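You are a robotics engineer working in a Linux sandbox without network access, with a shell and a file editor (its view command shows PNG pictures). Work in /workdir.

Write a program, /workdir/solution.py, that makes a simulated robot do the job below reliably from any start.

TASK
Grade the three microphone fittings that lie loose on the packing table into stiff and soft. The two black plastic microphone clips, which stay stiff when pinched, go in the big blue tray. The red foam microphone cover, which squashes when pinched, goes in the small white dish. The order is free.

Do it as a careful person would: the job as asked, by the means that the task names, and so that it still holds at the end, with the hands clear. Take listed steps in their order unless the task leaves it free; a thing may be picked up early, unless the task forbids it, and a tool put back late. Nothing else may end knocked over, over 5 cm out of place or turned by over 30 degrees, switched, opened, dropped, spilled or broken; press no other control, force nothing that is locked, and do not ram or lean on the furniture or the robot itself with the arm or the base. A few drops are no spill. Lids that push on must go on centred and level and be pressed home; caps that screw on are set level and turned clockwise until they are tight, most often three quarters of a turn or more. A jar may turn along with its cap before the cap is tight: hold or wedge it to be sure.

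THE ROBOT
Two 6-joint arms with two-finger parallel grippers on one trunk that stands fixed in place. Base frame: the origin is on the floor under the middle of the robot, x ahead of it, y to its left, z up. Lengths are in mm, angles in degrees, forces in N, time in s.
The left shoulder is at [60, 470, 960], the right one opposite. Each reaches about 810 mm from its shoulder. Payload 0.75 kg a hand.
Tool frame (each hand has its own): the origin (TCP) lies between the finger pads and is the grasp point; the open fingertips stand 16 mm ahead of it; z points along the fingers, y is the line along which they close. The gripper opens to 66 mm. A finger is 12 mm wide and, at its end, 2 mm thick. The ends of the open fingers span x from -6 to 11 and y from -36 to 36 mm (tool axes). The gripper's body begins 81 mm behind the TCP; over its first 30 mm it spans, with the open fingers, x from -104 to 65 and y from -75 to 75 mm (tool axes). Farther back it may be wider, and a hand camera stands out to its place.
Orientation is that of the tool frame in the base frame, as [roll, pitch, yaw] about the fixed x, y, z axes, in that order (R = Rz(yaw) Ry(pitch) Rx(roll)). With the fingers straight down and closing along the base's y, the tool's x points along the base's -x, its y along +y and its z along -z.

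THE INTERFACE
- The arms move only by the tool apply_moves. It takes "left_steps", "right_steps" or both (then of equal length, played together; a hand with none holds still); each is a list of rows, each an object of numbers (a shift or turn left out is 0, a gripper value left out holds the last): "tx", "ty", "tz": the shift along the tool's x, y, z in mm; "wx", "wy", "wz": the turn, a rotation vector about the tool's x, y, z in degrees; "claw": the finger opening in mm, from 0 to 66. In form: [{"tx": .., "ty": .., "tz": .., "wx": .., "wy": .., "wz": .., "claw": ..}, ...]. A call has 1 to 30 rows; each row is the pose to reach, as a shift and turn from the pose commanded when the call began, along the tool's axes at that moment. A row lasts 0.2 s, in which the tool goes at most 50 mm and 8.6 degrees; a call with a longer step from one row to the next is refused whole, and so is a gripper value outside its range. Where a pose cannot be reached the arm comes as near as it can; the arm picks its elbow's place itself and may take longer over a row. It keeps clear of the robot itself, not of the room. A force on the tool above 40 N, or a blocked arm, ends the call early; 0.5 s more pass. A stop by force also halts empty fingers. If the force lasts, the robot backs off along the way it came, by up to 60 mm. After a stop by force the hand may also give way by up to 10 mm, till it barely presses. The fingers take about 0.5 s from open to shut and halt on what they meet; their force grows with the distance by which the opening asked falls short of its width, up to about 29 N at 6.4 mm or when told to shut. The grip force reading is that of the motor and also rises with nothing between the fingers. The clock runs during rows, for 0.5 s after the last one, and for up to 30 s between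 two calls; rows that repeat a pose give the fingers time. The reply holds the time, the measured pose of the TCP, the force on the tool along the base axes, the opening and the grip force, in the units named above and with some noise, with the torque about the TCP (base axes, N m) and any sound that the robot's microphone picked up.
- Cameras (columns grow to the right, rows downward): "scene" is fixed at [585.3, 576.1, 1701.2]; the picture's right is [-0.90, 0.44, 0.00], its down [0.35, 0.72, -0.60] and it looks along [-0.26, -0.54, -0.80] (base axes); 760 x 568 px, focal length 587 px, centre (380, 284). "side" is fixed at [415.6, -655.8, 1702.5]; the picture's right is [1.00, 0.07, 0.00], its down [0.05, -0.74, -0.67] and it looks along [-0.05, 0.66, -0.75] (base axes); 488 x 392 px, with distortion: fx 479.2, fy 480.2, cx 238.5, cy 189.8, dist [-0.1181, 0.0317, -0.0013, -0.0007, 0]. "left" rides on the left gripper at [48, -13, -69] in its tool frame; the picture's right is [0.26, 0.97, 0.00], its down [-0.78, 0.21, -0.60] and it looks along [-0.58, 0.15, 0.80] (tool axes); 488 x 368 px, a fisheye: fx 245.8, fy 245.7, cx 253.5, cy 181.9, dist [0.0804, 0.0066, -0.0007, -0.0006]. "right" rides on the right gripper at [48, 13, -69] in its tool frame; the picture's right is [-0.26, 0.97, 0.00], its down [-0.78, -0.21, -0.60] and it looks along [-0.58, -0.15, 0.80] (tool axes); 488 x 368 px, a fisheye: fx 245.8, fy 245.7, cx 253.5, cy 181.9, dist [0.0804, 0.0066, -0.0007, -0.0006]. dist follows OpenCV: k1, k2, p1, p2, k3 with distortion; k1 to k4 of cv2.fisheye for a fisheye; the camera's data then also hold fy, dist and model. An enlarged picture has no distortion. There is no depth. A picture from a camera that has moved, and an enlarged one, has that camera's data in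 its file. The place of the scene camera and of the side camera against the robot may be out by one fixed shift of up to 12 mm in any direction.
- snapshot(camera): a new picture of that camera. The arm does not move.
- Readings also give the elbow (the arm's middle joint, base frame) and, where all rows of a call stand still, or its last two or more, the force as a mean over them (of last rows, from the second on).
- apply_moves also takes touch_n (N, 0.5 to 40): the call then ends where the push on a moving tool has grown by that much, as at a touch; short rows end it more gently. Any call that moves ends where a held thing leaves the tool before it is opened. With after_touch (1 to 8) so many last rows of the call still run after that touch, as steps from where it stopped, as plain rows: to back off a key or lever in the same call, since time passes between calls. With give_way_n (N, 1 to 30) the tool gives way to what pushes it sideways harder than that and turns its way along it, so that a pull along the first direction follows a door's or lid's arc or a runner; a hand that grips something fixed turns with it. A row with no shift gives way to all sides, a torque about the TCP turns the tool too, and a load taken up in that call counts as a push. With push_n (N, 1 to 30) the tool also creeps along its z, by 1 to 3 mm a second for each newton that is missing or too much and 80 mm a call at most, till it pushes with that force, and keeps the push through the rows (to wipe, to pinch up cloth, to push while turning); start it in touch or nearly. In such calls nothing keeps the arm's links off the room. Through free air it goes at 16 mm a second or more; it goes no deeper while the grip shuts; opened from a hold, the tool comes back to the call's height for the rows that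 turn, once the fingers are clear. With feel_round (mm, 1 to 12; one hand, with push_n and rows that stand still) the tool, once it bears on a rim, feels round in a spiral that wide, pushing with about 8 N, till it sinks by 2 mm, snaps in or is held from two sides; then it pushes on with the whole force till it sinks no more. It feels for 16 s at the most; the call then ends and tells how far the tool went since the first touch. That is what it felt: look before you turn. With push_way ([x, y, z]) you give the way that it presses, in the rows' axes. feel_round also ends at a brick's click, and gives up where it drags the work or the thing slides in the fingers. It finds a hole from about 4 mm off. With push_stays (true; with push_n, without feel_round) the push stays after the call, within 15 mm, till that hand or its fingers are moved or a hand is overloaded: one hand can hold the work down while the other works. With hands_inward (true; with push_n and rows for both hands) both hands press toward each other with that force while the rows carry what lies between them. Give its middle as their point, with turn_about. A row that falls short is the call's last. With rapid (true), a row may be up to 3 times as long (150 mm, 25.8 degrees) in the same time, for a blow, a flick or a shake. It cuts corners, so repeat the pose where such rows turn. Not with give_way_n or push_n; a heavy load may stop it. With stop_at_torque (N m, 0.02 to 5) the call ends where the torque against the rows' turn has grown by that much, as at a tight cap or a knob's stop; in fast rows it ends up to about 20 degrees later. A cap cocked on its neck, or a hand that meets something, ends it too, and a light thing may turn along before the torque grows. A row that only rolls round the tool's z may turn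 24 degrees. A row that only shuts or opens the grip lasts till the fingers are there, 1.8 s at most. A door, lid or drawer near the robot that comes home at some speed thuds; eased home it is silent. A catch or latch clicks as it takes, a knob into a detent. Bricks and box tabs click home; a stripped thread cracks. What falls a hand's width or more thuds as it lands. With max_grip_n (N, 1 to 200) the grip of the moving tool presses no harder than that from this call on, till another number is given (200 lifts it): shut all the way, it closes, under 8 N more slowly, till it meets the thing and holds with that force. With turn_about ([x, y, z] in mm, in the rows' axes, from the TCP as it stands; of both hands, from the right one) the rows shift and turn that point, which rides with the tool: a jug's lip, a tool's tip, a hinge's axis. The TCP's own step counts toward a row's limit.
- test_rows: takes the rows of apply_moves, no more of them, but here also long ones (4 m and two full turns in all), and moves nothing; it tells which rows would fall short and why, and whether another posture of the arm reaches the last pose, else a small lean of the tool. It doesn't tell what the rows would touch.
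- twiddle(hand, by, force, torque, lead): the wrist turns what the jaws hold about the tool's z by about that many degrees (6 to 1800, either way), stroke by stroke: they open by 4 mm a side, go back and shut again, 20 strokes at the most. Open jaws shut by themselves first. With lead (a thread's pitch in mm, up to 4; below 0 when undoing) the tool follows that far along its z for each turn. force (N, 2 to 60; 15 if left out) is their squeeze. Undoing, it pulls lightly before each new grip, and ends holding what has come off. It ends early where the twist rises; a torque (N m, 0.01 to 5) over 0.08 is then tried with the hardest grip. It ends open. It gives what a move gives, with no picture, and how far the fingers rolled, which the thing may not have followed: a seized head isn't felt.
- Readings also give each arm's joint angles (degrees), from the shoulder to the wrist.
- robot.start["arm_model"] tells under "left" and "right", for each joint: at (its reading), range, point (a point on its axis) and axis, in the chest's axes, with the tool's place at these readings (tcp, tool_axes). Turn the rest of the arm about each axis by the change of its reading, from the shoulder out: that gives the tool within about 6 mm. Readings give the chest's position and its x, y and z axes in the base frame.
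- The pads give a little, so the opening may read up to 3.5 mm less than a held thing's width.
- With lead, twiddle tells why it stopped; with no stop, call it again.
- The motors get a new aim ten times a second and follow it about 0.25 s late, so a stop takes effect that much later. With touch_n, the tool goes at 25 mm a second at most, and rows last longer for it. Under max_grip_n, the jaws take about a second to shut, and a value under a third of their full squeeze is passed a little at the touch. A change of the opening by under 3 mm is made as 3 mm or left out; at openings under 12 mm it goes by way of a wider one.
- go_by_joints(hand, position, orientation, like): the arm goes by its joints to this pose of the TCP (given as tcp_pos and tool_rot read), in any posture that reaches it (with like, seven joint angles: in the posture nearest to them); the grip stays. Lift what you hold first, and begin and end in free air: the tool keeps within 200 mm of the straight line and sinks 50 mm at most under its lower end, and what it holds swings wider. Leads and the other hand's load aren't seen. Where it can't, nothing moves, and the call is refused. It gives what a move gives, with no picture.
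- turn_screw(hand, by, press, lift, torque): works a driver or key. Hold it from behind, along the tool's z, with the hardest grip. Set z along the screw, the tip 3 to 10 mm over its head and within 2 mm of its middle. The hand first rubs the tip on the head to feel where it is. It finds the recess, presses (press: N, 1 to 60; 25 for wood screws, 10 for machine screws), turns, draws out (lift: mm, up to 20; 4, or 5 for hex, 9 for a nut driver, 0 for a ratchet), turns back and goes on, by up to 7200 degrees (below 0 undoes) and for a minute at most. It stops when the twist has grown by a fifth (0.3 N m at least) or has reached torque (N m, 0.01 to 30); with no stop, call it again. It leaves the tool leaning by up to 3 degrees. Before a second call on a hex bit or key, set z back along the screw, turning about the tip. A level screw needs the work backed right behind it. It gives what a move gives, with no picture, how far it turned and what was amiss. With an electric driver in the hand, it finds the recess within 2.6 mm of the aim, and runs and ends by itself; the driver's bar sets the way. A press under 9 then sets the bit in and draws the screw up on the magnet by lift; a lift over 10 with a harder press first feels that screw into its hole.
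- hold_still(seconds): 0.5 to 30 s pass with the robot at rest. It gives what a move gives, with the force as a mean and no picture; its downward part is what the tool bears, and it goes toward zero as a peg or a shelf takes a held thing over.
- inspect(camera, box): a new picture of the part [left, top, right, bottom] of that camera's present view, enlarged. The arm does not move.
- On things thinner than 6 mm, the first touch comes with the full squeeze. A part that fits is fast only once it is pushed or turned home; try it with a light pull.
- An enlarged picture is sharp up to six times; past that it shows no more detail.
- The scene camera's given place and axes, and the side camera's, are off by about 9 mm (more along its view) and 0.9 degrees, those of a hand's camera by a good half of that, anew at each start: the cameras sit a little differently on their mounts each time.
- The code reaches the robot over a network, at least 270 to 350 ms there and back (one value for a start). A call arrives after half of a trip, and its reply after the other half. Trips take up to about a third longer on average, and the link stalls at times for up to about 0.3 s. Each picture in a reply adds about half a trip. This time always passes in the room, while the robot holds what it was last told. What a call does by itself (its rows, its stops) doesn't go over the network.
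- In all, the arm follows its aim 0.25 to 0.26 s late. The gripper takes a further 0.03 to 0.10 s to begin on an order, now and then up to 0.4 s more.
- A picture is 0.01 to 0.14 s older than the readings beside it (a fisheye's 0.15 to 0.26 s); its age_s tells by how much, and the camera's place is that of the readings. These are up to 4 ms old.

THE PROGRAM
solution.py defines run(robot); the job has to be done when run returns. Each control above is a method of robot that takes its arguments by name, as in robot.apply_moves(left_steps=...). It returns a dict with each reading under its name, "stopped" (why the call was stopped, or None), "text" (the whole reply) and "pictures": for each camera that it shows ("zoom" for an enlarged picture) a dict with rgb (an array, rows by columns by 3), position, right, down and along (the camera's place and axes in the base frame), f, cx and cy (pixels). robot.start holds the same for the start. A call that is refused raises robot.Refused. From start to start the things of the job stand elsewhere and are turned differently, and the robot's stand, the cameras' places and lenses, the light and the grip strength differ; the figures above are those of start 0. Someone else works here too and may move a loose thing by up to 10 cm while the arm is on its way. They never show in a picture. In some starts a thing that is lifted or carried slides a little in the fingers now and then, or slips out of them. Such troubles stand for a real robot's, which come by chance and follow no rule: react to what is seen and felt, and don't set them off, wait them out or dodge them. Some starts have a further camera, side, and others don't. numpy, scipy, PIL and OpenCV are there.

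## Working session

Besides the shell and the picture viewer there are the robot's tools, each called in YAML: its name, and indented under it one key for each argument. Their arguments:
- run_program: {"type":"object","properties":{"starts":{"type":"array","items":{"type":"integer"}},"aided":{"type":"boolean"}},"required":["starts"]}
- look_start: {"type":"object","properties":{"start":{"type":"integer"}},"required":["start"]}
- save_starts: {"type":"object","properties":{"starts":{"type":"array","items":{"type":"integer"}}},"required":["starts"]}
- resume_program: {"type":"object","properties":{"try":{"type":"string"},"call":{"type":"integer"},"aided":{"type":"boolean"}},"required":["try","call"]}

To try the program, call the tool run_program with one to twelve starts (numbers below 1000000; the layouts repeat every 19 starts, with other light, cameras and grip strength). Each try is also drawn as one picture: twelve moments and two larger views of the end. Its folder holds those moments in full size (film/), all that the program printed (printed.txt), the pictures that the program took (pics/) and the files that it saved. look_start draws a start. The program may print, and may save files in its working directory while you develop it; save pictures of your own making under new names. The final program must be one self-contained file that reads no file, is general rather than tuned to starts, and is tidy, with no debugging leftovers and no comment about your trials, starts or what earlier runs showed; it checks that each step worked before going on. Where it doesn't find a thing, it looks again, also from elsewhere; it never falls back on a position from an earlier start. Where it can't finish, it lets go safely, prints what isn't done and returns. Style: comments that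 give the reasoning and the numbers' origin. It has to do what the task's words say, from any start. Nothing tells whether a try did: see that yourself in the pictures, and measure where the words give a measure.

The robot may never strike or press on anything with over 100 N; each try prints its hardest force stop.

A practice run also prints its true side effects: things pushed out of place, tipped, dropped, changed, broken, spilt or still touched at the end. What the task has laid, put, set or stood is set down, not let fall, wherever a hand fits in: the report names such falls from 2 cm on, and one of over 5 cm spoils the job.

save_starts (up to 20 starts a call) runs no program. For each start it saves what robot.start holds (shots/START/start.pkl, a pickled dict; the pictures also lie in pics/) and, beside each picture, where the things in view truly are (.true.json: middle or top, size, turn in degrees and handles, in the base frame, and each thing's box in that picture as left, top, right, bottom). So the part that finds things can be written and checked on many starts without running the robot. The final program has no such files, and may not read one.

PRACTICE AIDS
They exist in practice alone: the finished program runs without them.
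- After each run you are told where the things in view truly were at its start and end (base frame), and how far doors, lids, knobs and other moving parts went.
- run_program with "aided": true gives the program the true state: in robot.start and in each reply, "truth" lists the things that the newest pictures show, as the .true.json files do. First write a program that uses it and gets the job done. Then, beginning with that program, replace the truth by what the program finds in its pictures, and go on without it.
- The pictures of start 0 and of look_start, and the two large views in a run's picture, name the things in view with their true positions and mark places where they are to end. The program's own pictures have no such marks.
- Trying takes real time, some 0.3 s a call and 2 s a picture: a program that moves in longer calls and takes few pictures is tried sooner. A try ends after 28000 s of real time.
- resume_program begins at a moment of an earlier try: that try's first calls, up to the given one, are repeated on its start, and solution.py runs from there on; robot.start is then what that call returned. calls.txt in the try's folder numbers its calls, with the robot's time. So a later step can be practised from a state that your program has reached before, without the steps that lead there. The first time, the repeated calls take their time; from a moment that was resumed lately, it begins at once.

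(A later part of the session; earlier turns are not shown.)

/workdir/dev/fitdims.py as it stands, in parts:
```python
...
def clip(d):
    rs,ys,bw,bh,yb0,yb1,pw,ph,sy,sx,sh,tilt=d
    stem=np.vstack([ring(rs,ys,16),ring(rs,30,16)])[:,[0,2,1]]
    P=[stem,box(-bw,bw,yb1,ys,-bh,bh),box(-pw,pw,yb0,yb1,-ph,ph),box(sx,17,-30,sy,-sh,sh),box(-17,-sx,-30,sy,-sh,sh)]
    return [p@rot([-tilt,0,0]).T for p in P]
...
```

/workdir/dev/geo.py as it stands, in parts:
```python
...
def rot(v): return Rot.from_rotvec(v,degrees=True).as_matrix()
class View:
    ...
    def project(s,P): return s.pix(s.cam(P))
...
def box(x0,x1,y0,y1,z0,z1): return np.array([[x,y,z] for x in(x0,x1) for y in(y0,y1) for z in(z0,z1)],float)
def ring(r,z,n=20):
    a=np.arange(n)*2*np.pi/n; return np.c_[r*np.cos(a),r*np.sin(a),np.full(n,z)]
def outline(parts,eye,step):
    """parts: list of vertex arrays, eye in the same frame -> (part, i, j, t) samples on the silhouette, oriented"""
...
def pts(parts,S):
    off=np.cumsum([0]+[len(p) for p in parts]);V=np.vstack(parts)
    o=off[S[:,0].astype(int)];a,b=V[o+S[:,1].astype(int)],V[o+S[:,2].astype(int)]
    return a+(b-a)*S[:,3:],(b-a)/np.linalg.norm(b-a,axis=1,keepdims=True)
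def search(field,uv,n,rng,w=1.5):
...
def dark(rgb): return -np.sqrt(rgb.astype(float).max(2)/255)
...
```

View /tmp/a.png

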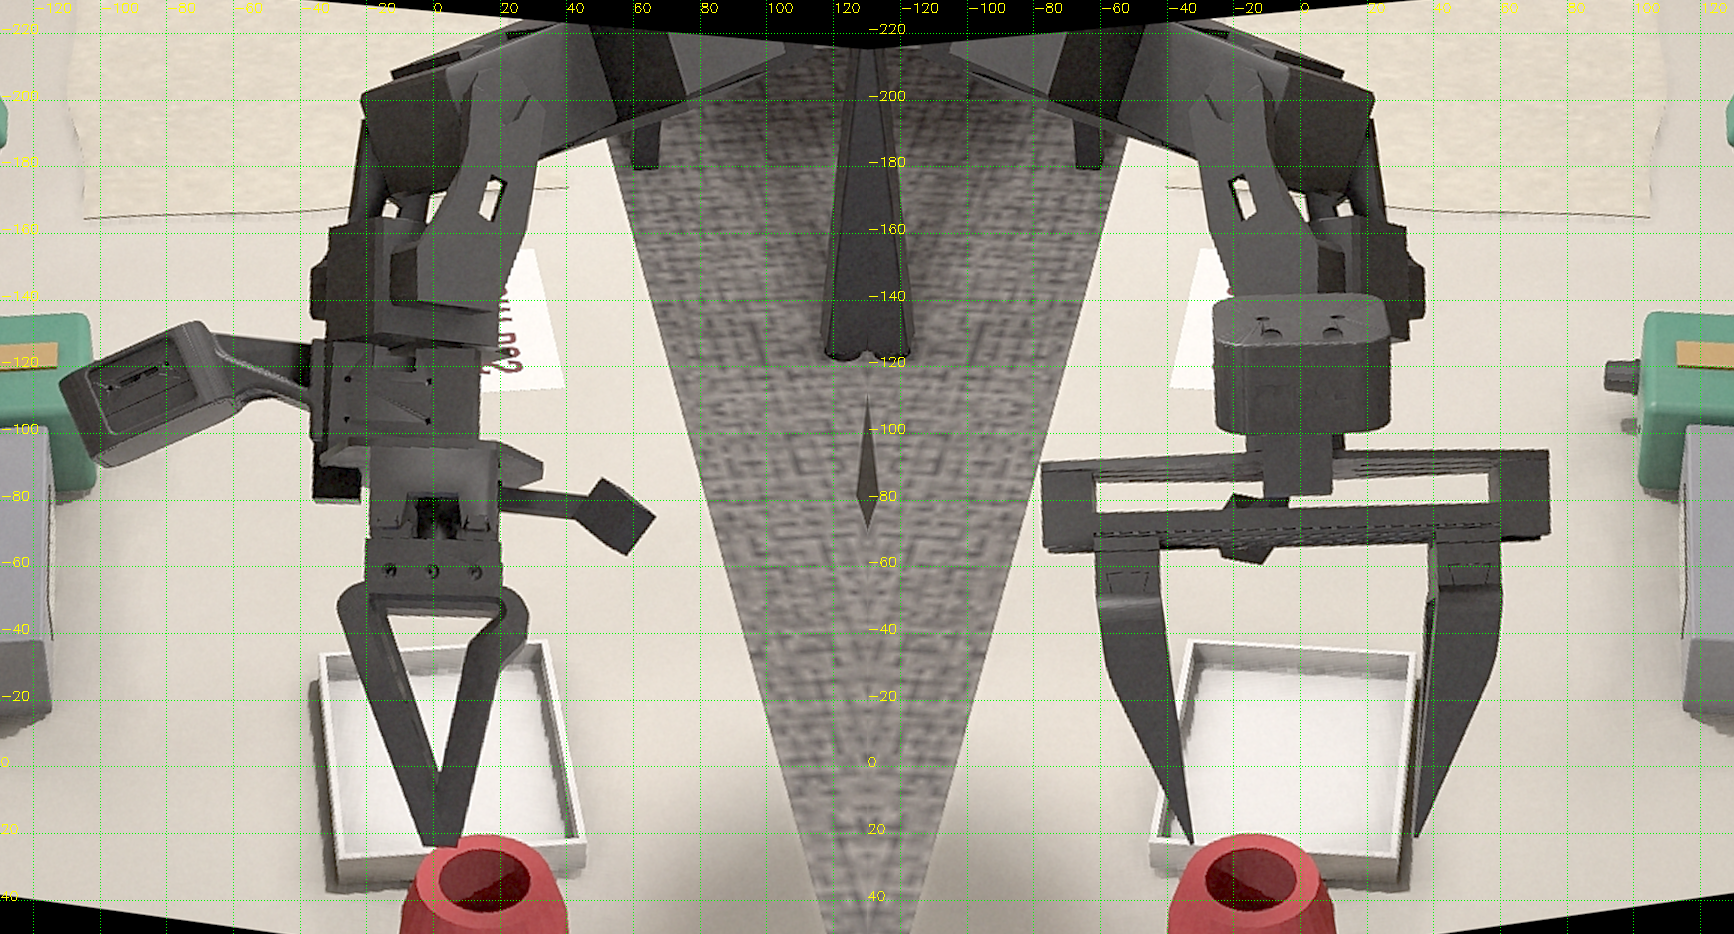

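```bash
cd /workdir/dev; cat > poseerr.py <<'E'
from geo import *
import pickle,copy,sys
from scipy.optimize import least_squares
CAMR=np.array([[.2559,.9667,0],[-.7757,.2053,-.5968],[-.5769,.1528,.8024]]).T
def fingers(gap):
    P=np.array([[x,gap/2+gg+y,z] for xs,t,z,gg in(((-2.4,7.4),1.5,16.6,.1),((-17,15.8),15,-24,4.1)) for x in xs for y in(0,t)])
    return [P,P*[1,-1,1]]
def fingerbody(gap):
    g=gap/2
    A=np.array([[x,g+gg+y,z] for xs,t,z,gg in(((-3,8),2,17,0),((-17.5,16.5),16,-24,4),((-23,19),21,-38,5),((-29,19),22,-55,5),((-22,20),22,-80,5)) for x in xs for y in(0,t)])
    B=np.array([[x,g+y,z] for x,z in((15,-33),(26,-41),(29,-50),(26,-58),(21,-80),(0,-80)) for y in(4,27)])
    return [A,A*[1,-1,1],B,B*[1,-1,1]]
def mask(v,parts):
    m=np.zeros(v.rgb.shape[:2],np.uint8)
    for p in parts:
        P,_=pts([p],outline([p],v.C,3));cv2.fillPoly(m,[np.round(v.project(P)).astype(np.int32)],1)
    return m
def normals(v,P,T):
    uv=v.project(P);t=v.project(P+T*.1)-uv;t/=np.linalg.norm(t,axis=1,keepdims=True);return uv,np.c_[t[:,1],-t[:,0]]
def calib(pics):
    v=View(pics[0]);v.rgb=np.max([p['rgb'] for p in pics],0);v.C=np.array([48.,-13,-69]);v.R=CAMR
    F=cv2.GaussianBlur((v.rgb.max(2)<110).astype(np.float32),(0,0),1.5)
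    parts=fingers(66);P,T=pts(parts,outline(parts,v.C,1.));k=P[:,2]>-18;P,T=P[k],T[k];uv,n=normals(v,P,T)
    G=np.mgrid[-14:15:2,-14:15:2,-16:17:2].reshape(3,-1).T.astype(float)
    U=v.project(P[None]-G[:,None]);sm=lambda X:map_coordinates(F,[X[...,1],X[...,0]],order=1)
    x=np.r_[G[(sm(U-3*n)-sm(U+3*n)).mean(1).argmax()],0,0,0]
    def cam(x): w=copy.copy(v);w.C=v.C+x[:3];w.R=rot(x[3:])@v.R;return w
    for rng in(6,4,3):
        uv,n=normals(cam(x),P,T);s,g=search(dark(v.rgb),uv,n,rng);ok=g>.12;t=uv+n*s[:,None]
        x=least_squares(lambda x:np.r_[((cam(x).project(P)-t)*n).sum(1)[ok],x/[4,4,4,.3,.3,.3]],x,loss='soft_l1').x
    return cam(x),x
CLIP=[p@rot([-15.2,0,0]).T for p in [np.vstack([ring(10.9,8.7,16),ring(10.9,30,16)])[:,[0,2,1]],box(-6,6,-4.5,8.7,-6.7,6.7),box(-13,13,-8.4,-4.5,-19.9,19.9),box(13.8,17,-30,-7,-18.9,18.9),box(-17,-13.8,-30,-7,-18.9,18.9)]]
FOAM=[np.vstack([ring(r,z) for r,z in zip([18.2,26,29.5,31.8,32.5,32.2,31,28.3,24.6],[0,8,16,24,31,40,50,60,70])])]
if __name__=='__main__':
  for run in sys.argv[1:]:
    L=pickle.load(open(f'../runs/{run}/log.pkl','rb'));S=[l for l in L if l[0]=='snap' and l[1] in('pose','first')]
    hv,e=calib([l[4]['pictures']['left'] for l in S]);print(run,'cam',np.round(e,1))
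    M=cv2.dilate(mask(hv,fingerbody(66)),np.ones((7,7)))
    T={}
    for l in S:
        for t in l[4]['truth']:
            if 'centre' in t:T[t['name'],tuple(t['centre'])]=t
    objs=[]
    for (n,c),t in T.items():
        if 'clip' in n: objs.append(([p@rot([0,0,t['yaw']]).T+c for p in CLIP],dark,1.5))
        if 'foam' in n: objs.append(([FOAM[0]+[c[0],c[1],860]],red,2))
        if 'tray' in n: objs.append(([box(-110,110,-140,140,-25,25)+c],blue,3))
    ims=[]
    for l in S:
        r=l[5];R=Rot.from_euler('xyz',r['left_tool_rot'],degrees=True).as_matrix();p=np.array(r['left_tcp_pos']);v=View(l[4]['pictures']['left'])
        def cam(x): w=copy.copy(v);Rt=rot(x[3:])@R;w.C=p+x[:3]+Rt@hv.C;w.R=Rt@hv.R;return w
        x=np.zeros(6);F=[f(v.rgb) for _,f,_ in objs]
        for rng in(25,20,15,10,6,4,3,3):
            w=cam(x);D=[]
            for (parts,f,st),Fi in zip(objs,F):
                if w.cam(parts[0].mean(0))[2]<20: continue
                P,Tn=pts(parts,outline(parts,w.C,st));uv,n=normals(w,P,Tn)
                s,g=search(Fi,uv,n,rng);t=uv+n*s[:,None]
                ok=(g>.12)&(map_coordinates(M,[uv[:,1],uv[:,0]],order=0,cval=1)==0)&(map_coordinates(M,[t[:,1],t[:,0]],order=0,cval=1)==0)
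                D.append((P[ok],t[ok],n[ok]))
            P,t,n=[np.vstack(a) for a in zip(*D)]
            o=least_squares(lambda x:np.r_[((cam(x).project(P)-t)*n).sum(1),x/[8,8,8,4,4,4]],x,loss='cauchy',f_scale=max(1,rng/4));x=o.x
        print(np.round(p).astype(int),np.round(r['left_joint angles']).astype(int)[[0,1,3,4,5,6]],'dp',np.round(x[:3],1),'dR',np.round(x[3:],1),'tool',np.round(R.T@x[3:],1),len(P),round(np.median(abs(o.fun)),2))
        im=v.rgb[:,:,::-1].copy();im[M>0]+=np.uint8([0,0,40])
        for q in cam(x).project(P): cv2.circle(im,tuple(np.round(q).astype(int)),0,(0,255,0),-1)
        ims.append(im)
    cv2.imwrite('/tmp/a.png',np.vstack([np.hstack(ims[k:k+4]) for k in(0,4,8,12)]))
E
python3 poseerr.py 003_start0 005_start2 005_start5 005_start11
```

```text
003_start0 cam [ 0.3  1.  -5.4 -0.   0.2 -1. ]
[ 417  229 1102] [ 34  16  61   0 103  34] dp [-3.8 -5.6  2.3] dR [-3.  -0.7 -1.3] tool [ 3.  -0.7  1.3] 419 0.25
[ 421  219 1005] [35 16 80  0 84 35] dp [-3.9 -4.5  0.5] dR [-3.4 -0.5 -0.4] tool [ 3.4 -0.5  0.4] 313 0.29
[421 219 986] [35 16 83  0 81 79] dp [-5.4 -6.6  1.9] dR [-2.7 -1.4 -0.8] tool [3.  0.9 0.8] 333 0.38
[420 219 984] [ 35  16  83   0  80 -10] dp [-4.1 -3.8  0.9] dR [-3.2 -0.8 -0.4] tool [ 1.7 -2.8  0.4] 605 0.44
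[420 219 983] [ 35  16  83   0  80 -75] dp [-3.2 -3.5  0.7] dR [-3.3 -1.  -0.9] tool [-2.1 -2.8  0.9] 624 0.45
[420 219 983] [  35   16   83    0   80 -135] dp [-2.4 -4.9  1.7] dR [-2.9 -1.1 -0.5] tool [-3.   0.6  0.5] 416 0.36
[420 220 982] [ 35  16  83   0  80 -25] dp [-4.  -3.9  1.1] dR [-3.1 -0.9 -0.5] tool [ 0.8 -3.1  0.4] 578 0.39
[420 220 981] [35 16 83  0 80 95] dp [-5.2 -6.3  1.5] dR [-2.7 -1.7 -0.8] tool [2.8 1.5 0.8] 313 0.42
[400 153 982] [43 22 74  0 83 43] dp [-2.5 -5.6  1.9] dR [-3.1  1.2 -0.7] tool [3.1 1.2 0.7] 590 0.51
[ 401  152 1049] [43 22 61  0 97 43] dp [-4.3 -4.2  1.4] dR [-3.5  0.5 -1.8] tool [3.5 0.5 1.8] 640 0.5
[352 101 985] [52 23 73  0 84 52] dp [-6.4 -6.8  2.1] dR [-2.8  0.6 -0.7] tool [2.8 0.6 0.7] 574 0.4
[478 120 981] [40 25 73  0 62  0] dp [-5.6 -3.7  5. ] dR [-1.9 -1.1 -0. ] tool [ 0.7 -2.1 -0.2] 265 0.25
[536  79 980] [39 34 60  1 56 -1] dp [-3.   0.4  5.4] dR [-2.8 -0.8 -0.5] tool [ 1.7 -2.4 -0.4] 69 0.14
[483 -38 981] [50 43 47  0 56  0] dp [-8.2 -1.1  6.6] dR [-2.5 -1.  -0.5] tool [ 1.  -2.6 -0. ] 201 0.27
[421   1 985] [53 43 39 -1 84  3] dp [-6.6  4.4 -0.2] dR [-4.2 -0.3 -1.5] tool [ 2.7 -3.4  0.9] 218 0.18
[422 327 975] [21  8 96  0 76 21] dp [-4.1 -3.2 -0.5] dR [-3.7 -1.7  0.1] tool [ 3.7 -1.7 -0.1] 215 0.54
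[ 419  328 1034] [ 26  -6 104  -9  65  28] dp [-6.  -3.3  3.8] dR [-2.5 -1.2 -0.8] tool [ 2.6 -1.2 -0.1] 313 0.43
005_start2 cam [ 6.8 -3.3 -8.7  0.1  0.1  0. ]
[ 417  232 1103] [ 34  16  61   0 104  34] dp [-1.8 -0.4  1.4] dR [ 0.3 -0.2  1.4] tool [-0.3 -0.1 -1.4] 432 0.23
[ 421  221 1004] [34 16 80  0 84 34] dp [-1.7  0.3  0.8] dR [ 0.1 -0.3  1.3] tool [-0.1 -0.3 -1.3] 395 0.26
[422 220 986] [35 16 83  0 80 79] dp [-0.6 -0.5  1. ] dR [ 0.1 -0.1  0.9] tool [ 0.  -0.2 -0.9] 285 0.38
[421 220 984] [ 35  16  83   0  80 -10] dp [-0.8  1.   1.5] dR [0.3 0.5 1.1] tool [ 0.1  0.5 -1.1] 567 0.51
[421 220 983] [ 35  16  83   0  80 -75] dp [0.8 1.9 1.6] dR [0.4 0.5 0.6] tool [ 0.6  0.2 -0.6] 698 0.5
[420 219 982] [  35   16   83    0   80 -135] dp [ 1.6 -0.   1.2] dR [0.8 0.2 0.7] tool [ 0.9 -0.1 -0.7] 357 0.37
[420 220 982] [ 35  16  83   0  80 -25] dp [-1.1  1.   1.6] dR [0.4 0.2 1. ] tool [-0.   0.5 -1. ] 520 0.37
[420 220 981] [35 16 83  0 80 95] dp [-0.4 -1.7  1. ] dR [0.7 0.  1. ] tool [-0.4 -0.6 -1. ] 347 0.49
[401 152 981] [43 22 74  0 84 43] dp [-0.2 -0.2  2.2] dR [0.3 0.6 0.9] tool [-0.3  0.6 -0.9] 626 0.46
[ 400  153 1048] [43 22 61  0 97 43] dp [-0.2 -0.3  1.8] dR [0.3 0.5 1. ] tool [-0.3  0.5 -1. ] 654 0.43
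[351 102 985] [52 23 73  0 84 52] dp [-1.  -1.4  2.6] dR [0.5 0.4 1. ] tool [-0.5  0.4 -1. ] 570 0.36
[478 121 981] [40 25 72  0 63  0] dp [-3.6 -0.7  1.5] dR [ 0.6 -0.4  1.2] tool [-1.   0.1 -0.9] 329 0.36
[538  80 980] [39 35 59  1 57 -1] dp [ 0.4  1.4 -0.7] dR [-0.5  0.8  0.6] tool [ 0.5  0.3 -0.9] 115 0.2
[481 -38 980] [50 42 47  0 56  0] dp [-4.5  0.6  1.7] dR [-0.   0.2  0.7] tool [-0.3  0.1 -0.7] 209 0.27
[420   1 995] [53 42 39 -1 85  2] dp [-0.5 10.   0.4] dR [-1.   0.8  0.5] tool [ 1.1 -0.3 -0.8] 258 0.24
[421 328 973] [21  8 97  0 76 21] dp [-1.8 -0.5  1.7] dR [0.4 0.1 1.3] tool [-0.4  0.1 -1.3] 221 0.27
[ 421  330 1034] [ 25  -5 103  -9  65  28] dp [-3.5 -0.2  2.9] dR [ 0.2 -0.2  1. ] tool [-0.5 -0.2 -0.8] 307 0.24
005_start5 cam [ 4.8 -6.3 -7.7 -0.2  0.5  0.2]
[ 418  230 1102] [ 34  16  61   0 104  34] dp [ 0.1 -3.3  0.9] dR [ 0.3 -1.8  2.4] tool [-0.3 -1.8 -2.4] 497 0.26
[ 420  220 1002] [35 16 80  0 84 35] dp [-0.7 -2.5 -0.2] dR [ 0.3 -1.9  1.8] tool [-0.3 -1.9 -1.8] 333 0.3
[420 219 986] [35 16 83  0 80 79] dp [-0.6 -2.5 -0.3] dR [-0.4 -1.8  1.9] tool [ 1.5 -1.  -1.9] 254 0.34
[421 220 983] [ 35  16  83   0  80 -10] dp [-0.7 -2.   0.1] dR [ 0.6 -1.8  1.9] tool [-1.7 -0.9 -1.9] 344 0.37
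[420 220 983] [ 35  16  83   0  80 -75] dp [ 1.2 -1.   0.2] dR [ 0.5 -1.8  1.6] tool [-1.5  1.1 -1.6] 616 0.36
[420 220 983] [  35   16   83    0   80 -135] dp [ 1.1 -3.1 -0.3] dR [ 0.7 -2.2  1.9] tool [ 0.3  2.3 -1.9] 445 0.28
[419 220 982] [ 35  16  83   0  80 -26] dp [-0.3 -1.8 -0.6] dR [ 0.5 -2.   1.9] tool [-2.  -0.5 -1.9] 532 0.38
[421 219 982] [35 16 83  0 80 95] dp [-0.5 -3.  -0.3] dR [-0.1 -2.1  1.8] tool [ 1.9 -1.  -1.8] 205 0.35
[400 153 981] [43 22 75  0 83 43] dp [-0.6 -3.5 -0.1] dR [ 0.1 -1.5  1.9] tool [-0.1 -1.5 -1.9] 398 0.3
[ 399  152 1050] [43 22 62  0 97 43] dp [-0.4 -4.4  1. ] dR [ 0.3 -1.5  2.3] tool [-0.3 -1.5 -2.3] 504 0.31
[352 100 986] [52 22 73  0 84 52] dp [-1.  -4.6  0.8] dR [ 0.  -1.3  2. ] tool [-0.  -1.3 -2. ] 548 0.45
[479 121 982] [40 25 73  0 63  0] dp [-2.1 -2.9  1.7] dR [-0.3 -1.2  1.6] tool [-1.1 -1.1 -1.3] 482 0.4
[539  80 979] [39 35 59  0 57 -1] dp [-6.6 -5.   2. ] dR [-0.  -2.6  2.6] tool [-2.8 -2.  -1.5] 221 0.36
[481 -38 979] [50 42 47 -1 56  1] dp [-3.6 -2.5  1.7] dR [-1.2 -1.   1.1] tool [-0.6 -1.6 -0.9] 221 0.28
[ 421    1 1000] [53 42 37 -1 86  2] dp [-4.3 -4.1  0.3] dR [-0.6 -2.   2. ] tool [-1.6 -1.7 -1.6] 624 0.5
[421 326 973] [22  8 96  0 76 21] dp [-2.2  1.2 -5. ] dR [-1.3 -1.8  2.2] tool [ 1.3 -1.8 -2.2] 125 0.26
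[ 422  329 1033] [ 25  -5 103  -9  65  28] dp [-0.7 -2.   1.5] dR [-0.4 -1.4  1.5] tool [-0.1 -1.4 -1.6] 387 0.42
005_start11 cam [ 1.7 -1.9 -5.9 -0.  -0.1 -0. ]
[ 416  231 1100] [ 34  15  62   0 103  34] dp [3.5 2.5 2.1] dR [ 2.6  0.8 -2.3] tool [-2.6  0.8  2.3] 409 0.25
[ 421  221 1007] [35 15 80  0 84 34] dp [2.7 2.2 2. ] dR [ 2.8  0.8 -3.3] tool [-2.7  0.8  3.3] 314 0.25
[420 220 984] [35 16 83  0 80 79] dp [ 2.3 -3.4  0.9] dR [ 4.7  1.1 -1.1] tool [-4.1 -2.5  1.1] 154 0.41
[419 220 982] [ 35  16  83   0  80 -10] dp [ 2.   2.8 -0.6] dR [ 2.5 -0.  -3.2] tool [-1.8  1.8  3.2] 473 0.34
[420 220 982] [ 35  16  83   0  80 -75] dp [ 4.5  2.8 -0.3] dR [ 2.6  0.7 -3.6] tool [1.6 2.2 3.6] 421 0.29
[420 220 982] [  35   16   83    0   80 -135] dp [ 3.5  2.  -0.9] dR [ 2.8  0.3 -3.3] tool [2.8 0.2 3.4] 340 0.38
[420 220 982] [ 35  16  83   0  80 -26] dp [ 2.   3.  -0.4] dR [ 2.5  0.1 -3.1] tool [-1.1  2.3  3.1] 651 0.34
[420 220 982] [35 16 83  0 80 94] dp [-1.8 -1.7 -0.8] dR [ 3.3 -1.   0. ] tool [-0.7 -3.3 -0. ] 109 0.18
[399 152 983] [43 22 75  0 83 43] dp [1.4 1.6 1. ] dR [ 2.8 -0.3 -3. ] tool [-2.8 -0.3  3. ] 329 0.33
[ 399  151 1053] [43 22 62  0 96 43] dp [1.1 1.8 1.3] dR [ 2.7 -0.4 -2.5] tool [-2.7 -0.4  2.5] 426 0.24
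[350 101 987] [52 22 73  0 84 52] dp [1.2 2.  0.2] dR [ 2.6 -1.2 -3. ] tool [-2.5 -1.1  3.1] 518 0.41
[478 121 983] [40 24 73  0 63  0] dp [ 0.2  1.5 -1.7] dR [ 3.1 -0.8 -2.9] tool [-1.8  1.4  3.7] 526 0.44
[540  82 982] [39 34 59  1 57 -2] dp [-3.4  0.2 -0.7] dR [ 4.  -1.3 -2.2] tool [-2.3  1.6  3.8] 282 0.24
[481 -40 983] [51 42 46 -1 56  1] dp [-1.7  0.8 -4.7] dR [ 3.2 -2.5 -2.5] tool [-1.8  0.8  4.3] 360 0.35
[ 421    0 1004] [53 42 37 -1 86  3] dp [ 1.1  3.2 -1.3] dR [ 2.7 -1.3 -2.3] tool [-2.   1.2  3. ] 431 0.26
[421 328 972] [21  8 97  0 76 21] dp [-19.2 -13.2  -0.1] dR [4.  1.3 5.2] tool [-3.9  1.2 -5.3] 67 0.34
[ 420  330 1033] [ 25  -6 104  -8  65  28] dp [2.  1.  0.3] dR [ 3.5  0.4 -3. ] tool [-2.3  0.4  3.9] 356 0.27
```

```bash
cd /workdir; cat > dev/exp_head.py <<'E'
import numpy as np, pickle
from scipy.spatial.transform import Rotation as Rot
LOG=[]; OUT=open('out.txt','w')
def P(*a): print(*a,file=OUT,flush=True)
def pose(r,h='left'):
    return np.array(r[h+'_tcp_pos']), Rot.from_euler('xyz',r[h+'_tool_rot'],degrees=True).as_matrix()
class Arm:
    def __init__(s,robot,h='left'):
        s.robot=robot; s.h=h; s.r=robot.start; s.p,s.R=pose(s.r,h)
    def move(s,p,R,claw=None,v=30,tag='',wait=0,**kw):
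        d=s.R.T@(np.array(p,float)-s.p); w=Rot.from_matrix(s.R.T@R).as_rotvec(degrees=True)
        n=int(min(30-wait,max(1,np.ceil(np.linalg.norm(d)/v),np.ceil(np.linalg.norm(w)/7))))
        rows=[]
        for i in range(1,n+1):
            row=dict(zip(['tx','ty','tz','wx','wy','wz'],map(float,np.r_[d,w]*i/n)))
            if claw is not None: row['claw']=claw
            rows.append(row)
        r=s.r=s.robot.apply_moves(**{s.h+'_steps':rows+rows[-1:]*wait},**kw)
        s.p,s.R=np.array(p,float),R
        pm,Rm=pose(r,s.h)
        P(tag,'cmd',np.round(p).astype(int),'err',np.round(pm-s.p,1),np.round(Rot.from_matrix(Rm@R.T).as_rotvec(degrees=True),1),'F',round(np.linalg.norm(r[s.h+'_wrist_force'])),'gap',r[s.h+'_finger_gap'],r[s.h+'_gripper_force'],r['stopped'],'j',r[s.h+'_joint angles'][1:4:2])
        LOG.append(('move',tag,s.p,s.R,r))
        return r
    def go(s,p,R,**kw):
        s.move(s.p+np.array(p)-pose(s.r,s.h)[0],R,**kw)
        for _ in range(2):
            e=np.array(p)-pose(s.r,s.h)[0]
            if np.linalg.norm(e)>1.5: s.move(s.p+e,R,tag='  fix')
    def snap(s,tag='',cam='left'):
        z=s.robot.snapshot(camera=cam); LOG.append(('snap',tag,s.p,s.R,z,s.r)); return z
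def tool(az,lean,spin):
    return Rot.from_euler('z',az,degrees=True).as_matrix()@Rot.from_euler('y',-lean,degrees=True).as_matrix()@Rot.from_euler('z',spin-az,degrees=True).as_matrix()@np.diag([-1.,1,-1])
D=tool(0,0,0)
E
cp dev/exp_head.py solution.py; cat >> solution.py <<'E'
def run(robot):
    a=Arm(robot); b=Arm(robot,'right')
    b.move((280,-430,1130),D)
    az=-52; u=np.array([np.cos(np.radians(az)),np.sin(np.radians(az)),0]); R=tool(az,30,az)
    def at(Dw,z):
        h=z+173-960; return np.array([60,470,z])+u*(np.sqrt(Dw**2-h*h)+100)
    for Dw in (560,575,585,590,594,597,600,603):
        a.move(at(520,1000),R,tag='back')
        r=a.move(at(Dw,1000),R,tag='D%d'%Dw,v=20)
        if r['stopped']: P(r['text']); a.p,a.R=pose(r); continue
        r=a.move(at(Dw,965),R,tag='  down',v=10)
        if r['stopped']: P(r['text']); a.p,a.R=pose(r); continue
        r=a.move(at(Dw,1000),R,tag='  up',v=10)
        if r['stopped']: P(r['text']); a.p,a.R=pose(r); continue
    pickle.dump(LOG,open('log.pkl','wb'))
E
```

```text
(no output)
```

run_program:
  starts: [7]

```text
start 7: the program ran to its end; ended at 57 s after 33 calls; force stops 0; side effects: none; picture: runs/006_start7/film.png
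truly, at the start (base frame, mm): microphone clip middle [446.0, 75.0, 878.0], turned 110.0 degrees; outgoing mail tray top [520.0, -160.0, 863.0], turned 90.0 degrees; microphone clip middle [595.0, 109.0, 878.0], turned -38.0 degrees; foam windscreen middle [470.0, 170.0, 895.0]; pick dish top [470.0, 310.0, 863.0], turned 90.0 degrees; pick dish middle [470.0, 310.0, 867.0], turned 90.0 degrees; outgoing mail tray middle [520.0, -160.0, 885.0], turned 90.0 degrees; rubber stamp middle [465.0, -380.0, 896.0], turned -90.0 degrees
truly, at the end (base frame, mm): microphone clip middle [446.0, 75.0, 878.0], turned 110.0 degrees; outgoing mail tray top [520.0, -160.0, 863.0], turned 90.0 degrees; microphone clip middle [595.0, 109.0, 878.0], turned -38.0 degrees; foam windscreen middle [470.0, 170.0, 895.0]; pick dish top [470.0, 310.0, 863.0], turned 90.0 degrees; outgoing mail tray middle [520.0, -160.0, 885.0], turned 90.0 degrees; postal scale tare key middle [707.0, 30.0, 893.0], slid to -0.0 (shut 0.0, open 3.0); rubber stamp middle [465.0, -480.0, 896.0], turned -90.0 degrees; rubber stamp middle [465.0, -380.0, 896.0], turned -90.0 degrees; postal scale power key middle [707.0, 190.0, 893.0], slid to -0.0 (shut 0.0, open 3.0); postage print key middle [797.0, -150.0, 952.0], slid to -0.0 (shut 0.0, open 3.0); pick dish middle [470.0, 310.0, 867.0], turned 90.0 degrees; postal scale middle [815.0, 110.0, 875.0], turned -90.0 degrees; postage printer middle [805.0, -150.0, 934.0], turned -90.0 degrees; ink pad middle [635.0, -410.0, 868.0], turned -90.0 degrees; scale pan middle [845.0, 110.0, 904.0], slid to 0.6 (shut 0.0, open 10.0)
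truly, parts that move: postal scale tare key slides from 0 (shut) to 3 (open) mm: -0 at the start, -0 to -0 on the way, -0 at the end; postal scale power key slides from 0 (shut) to 3 (open) mm: -0 at the start, -0 to -0 on the way, -0 at the end; postage print key slides from 0 (shut) to 3 (open) mm: -0 at the start, -0 to -0 on the way, -0 at the end; scale pan slides from 0 (shut) to 10 (open) mm: 0.6 at the start, 0.6 to 0.6 on the way, 0.6 at the end
```

```bash
cd /workdir; cat $(ls -d runs/*_start7 | tail -1)/out.txt | grep -v '^right_\|^chest'
```

```text
 cmd [ 280 -430 1130] err [ 2.8 -0.1 -2.2] [0.8 0.4 0.1] F 13 gap 65.9 0.1 None j [-23.5, 100.3]
back cmd [ 414   17 1000] err [-2.9  2.9 -0.1] [0.6 0.2 0.3] F 20 gap 65.9 0.0 None j [23.6, 73.5]
D560 cmd [ 440  -17 1000] err [-1.5  1.9 -0.6] [ 0.1 -0.   0.1] F 26 gap 65.9 0.0 None j [33.7, 57.1]
  down cmd [448 -27 965] err [-1.6  2.4 -0.6] [0.5 0.3 0.1] F 25 gap 65.9 0.2 None j [37.8, 56.5]
  up cmd [ 440  -17 1000] err [  0.5  -1.  -23.1] [1.6 1.1 0.1] F 14 gap 65.9 0.0 None j [36.2, 56.3]
back cmd [ 414   17 1000] err [  0.7  -1.6 -16.4] [1.4 1.  0.2] F 23 gap 65.9 0.1 None j [25.9, 72.6]
D575 cmd [ 450  -30 1000] err [-1.1  2.  -1.3] [ 0.1 -0.   0.1] F 28 gap 65.9 0.1 None j [38.3, 49.1]
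  down cmd [458 -40 965] err [-0.8  2.6 -0.1] [0.5 0.3 0.1] F 28 gap 65.9 0.1 None j [42.4, 48.0]
  up cmd [ 450  -30 1000] err [  1.3  -1.2 -22.4] [1.5 1.  0.1] F 20 gap 65.9 0.1 None j [41.0, 47.9]
back cmd [ 414   17 1000] err [  1.   -1.8 -15.3] [1.4 1.  0.2] F 23 gap 65.9 0.0 None j [25.9, 72.4]
D585 cmd [ 457  -38 1000] err [-1.   2.2  0.7] [ 0.1 -0.   0.1] F 30 gap 65.9 0.1 None j [41.9, 42.3]
  down cmd [465 -48 965] err [-1.2  2.8  0.2] [0.5 0.3 0.1] F 31 gap 65.9 0.1 None j [45.8, 41.7]
  up cmd [ 457  -38 1000] err [  0.9  -0.6 -26.2] [1.9 1.3 0.1] F 10 gap 65.9 0.1 None j [44.8, 41.5]
back cmd [ 414   17 1000] err [  1.1  -2.1 -15.7] [1.4 1.  0.2] F 23 gap 65.9 0.1 None j [26.0, 72.2]
D590 cmd [ 460  -42 1000] err [-0.3  1.3  0.5] [ 0.1 -0.   0.1] F 31 gap 65.9 0.0 None j [44.5, 37.6]
  down cmd [468 -52 965] err [0.  1.5 1. ] [0.3 0.2 0.1] F 21 gap 65.9 0.1 None j [48.4, 36.9]
  up cmd [ 460  -42 1000] err [  1.5  -1.1 -25.2] [1.7 1.2 0.1] F 26 gap 65.9 0.1 None j [47.0, 37.2]
back cmd [ 414   17 1000] err [  0.9  -2.  -16.3] [1.4 1.  0.2] F 23 gap 65.9 0.1 None j [26.0, 72.4]
D594 cmd [ 463  -46 1000] err [-0.5  1.7  0.2] [ 0.1 -0.   0.1] F 34 gap 65.9 0.0 None j [46.0, 34.8]
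  down cmd [470 -55 965] err [-0.6  1.9 -0.4] [0.5 0.4 0.1] F 29 gap 65.9 0.1 None j [50.3, 33.5]
  up cmd [ 463  -46 1000] err [  1.4  -1.  -27.3] [1.9 1.4 0.1] F 7 gap 65.9 0.0 None j [49.2, 33.4]
back cmd [ 414   17 1000] err [  2.   -2.5 -15.8] [1.4 1.  0.2] F 22 gap 65.9 0.0 None j [26.2, 72.0]
D597 cmd [ 465  -48 1000] err [-0.1  1.8 -0.5] [0.2 0.1 0. ] F 33 gap 65.9 0.0 None j [47.8, 31.6]
  down cmd [472 -58 965] err [0.3 1.7 3. ] [0.1 0.1 0.1] F 10 gap 65.9 0.0 None j [51.6, 30.4]
  up cmd [ 465  -48 1000] err [  2.   -1.1 -24.3] [1.5 1.2 0.1] F 35 gap 65.9 0.0 None j [50.5, 30.4]
back cmd [ 414   17 1000] err [  1.5  -2.3 -15.1] [1.3 1.1 0.3] F 23 gap 65.9 0.1 None j [26.1, 72.1]
D600 cmd [ 467  -51 1000] err [-0.   1.3 -3.2] [0.4 0.3 0.1] F 31 gap 65.9 0.0 None j [50.2, 27.4]
  down cmd [474 -60 965] err [ 0.1  1.5 -0.6] [0.6 0.4 0.1] F 30 gap 65.9 0.1 None j [54.6, 25.3]
  up cmd [ 467  -51 1000] err [  1.9  -1.4 -27.5] [1.7 1.4 0.1] F 16 gap 65.9 0.0 None j [53.0, 26.1]
back cmd [ 414   17 1000] err [  1.8  -2.4 -14.7] [1.4 1.  0.2] F 23 gap 65.9 0.0 None j [26.1, 72.0]
D603 cmd [ 469  -53 1000] err [0.6 1.1 2.7] [-0.2 -0.3  0.1] F 26 gap 65.9 0.0 None j [52.1, 22.9]
  down cmd [476 -63 965] err [ 0.   2.3 -1.3] [0.6 0.4 0.1] F 26 gap 65.9 0.0 None j [56.4, 21.7]
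  up cmd [ 469  -53 1000] err [  1.5  -0.5 -30.3] [2.2 1.6 0. ] F 10 gap 65.9 0.0 None j [55.8, 21.1]
```

```bash
cd /workdir/dev; cat > fric.py <<'E'
from geo import *
import pickle,glob,sys
from scipy.optimize import least_squares
J=[0,1,3,4,5,6]
def fk(m,q):
    p=np.array(m['tcp'],float);R=np.array(m['tool_axes']).T
    for j,a in list(zip(J,q))[::-1]:
        ax=np.array(m['axis'][j]);T=rot(ax/np.linalg.norm(ax)*(a-m['at'][j]));o=np.array(m['point'][j]);p=o+T@(p-o);R=T@R
    return p+[0,0,960],R
def ik(m,p,R,q0):
    def f(q):
        a,B=fk(m,q);return np.r_[a-p,3*Rot.from_matrix(B@R.T).as_rotvec(degrees=True)]
    return least_squares(f,q0).x
rows=[]
for run in sys.argv[1:]:
    n=int(run.split('start')[1]);s=pickle.load(open(f'../shots/{n}/start.pkl','rb'));m=s['arm_model']['left']
    L=pickle.load(open(f'../runs/{run}/log.pkl','rb'));prev=np.array(s['left_joint angles'])[J];fe=[]
    for l in L:
        if l[0]!='move' or l[2][1]<-300: continue
        r=l[4];q=np.array(r['left_joint angles'])[J];pm=np.array(r['left_tcp_pos']);Rm=Rot.from_euler('xyz',r['left_tool_rot'],degrees=True).as_matrix()
        fe.append(fk(m,q)[0]-pm)
        qc=ik(m,l[2],l[3],q);qm=ik(m,pm,Rm,q)
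        rows.append(np.r_[qm-prev,qc-qm,np.hypot(pm[0]-60,pm[1]-470),n]);prev=qm
    print(run,np.round(np.mean(fe,0),1),np.round(np.std(fe,0),1))
A=np.array(rows);A=A[abs(A[:,6:12]).max(1)<8]
im=np.full((900,1500,3),255,np.uint8)
for j in range(6):
    ox,oy=250+500*(j%3),225+450*(j//3)
    cv2.line(im,(ox-240,oy),(ox+240,oy),0);cv2.line(im,(ox,oy-215),(ox,oy+215),0);cv2.putText(im,'j%d'%j,(ox-240,oy-200),0,.7,0)
    for t in(-3,-2,-1,1,2,3):cv2.line(im,(ox-240,oy-t*65),(ox+240,oy-t*65),(210,210,210))
    for a in A:
        c=np.clip((a[12]-350)/330,0,1);cv2.circle(im,(int(ox+np.arcsinh(a[j])*50),int(oy-a[6+j]*65)),3,(255*(1-c),0,255*c),-1)
cv2.imwrite('/tmp/a.png',im)
E
python3 fric.py 003_start0 005_start2 005_start5 005_start11 006_start7
```

```text
003_start0 [-0.  0.  0.] [0.2 0.2 0.3]
005_start2 [-0. -0.  0.] [0.2 0.2 0.3]
005_start5 [0.1 0.  0. ] [0.2 0.3 0.3]
005_start11 [-0.1 -0.1 -0.1] [0.2 0.2 0.3]
006_start7 [-0.1  0.  -0. ] [0.3 0.2 0.4]
```

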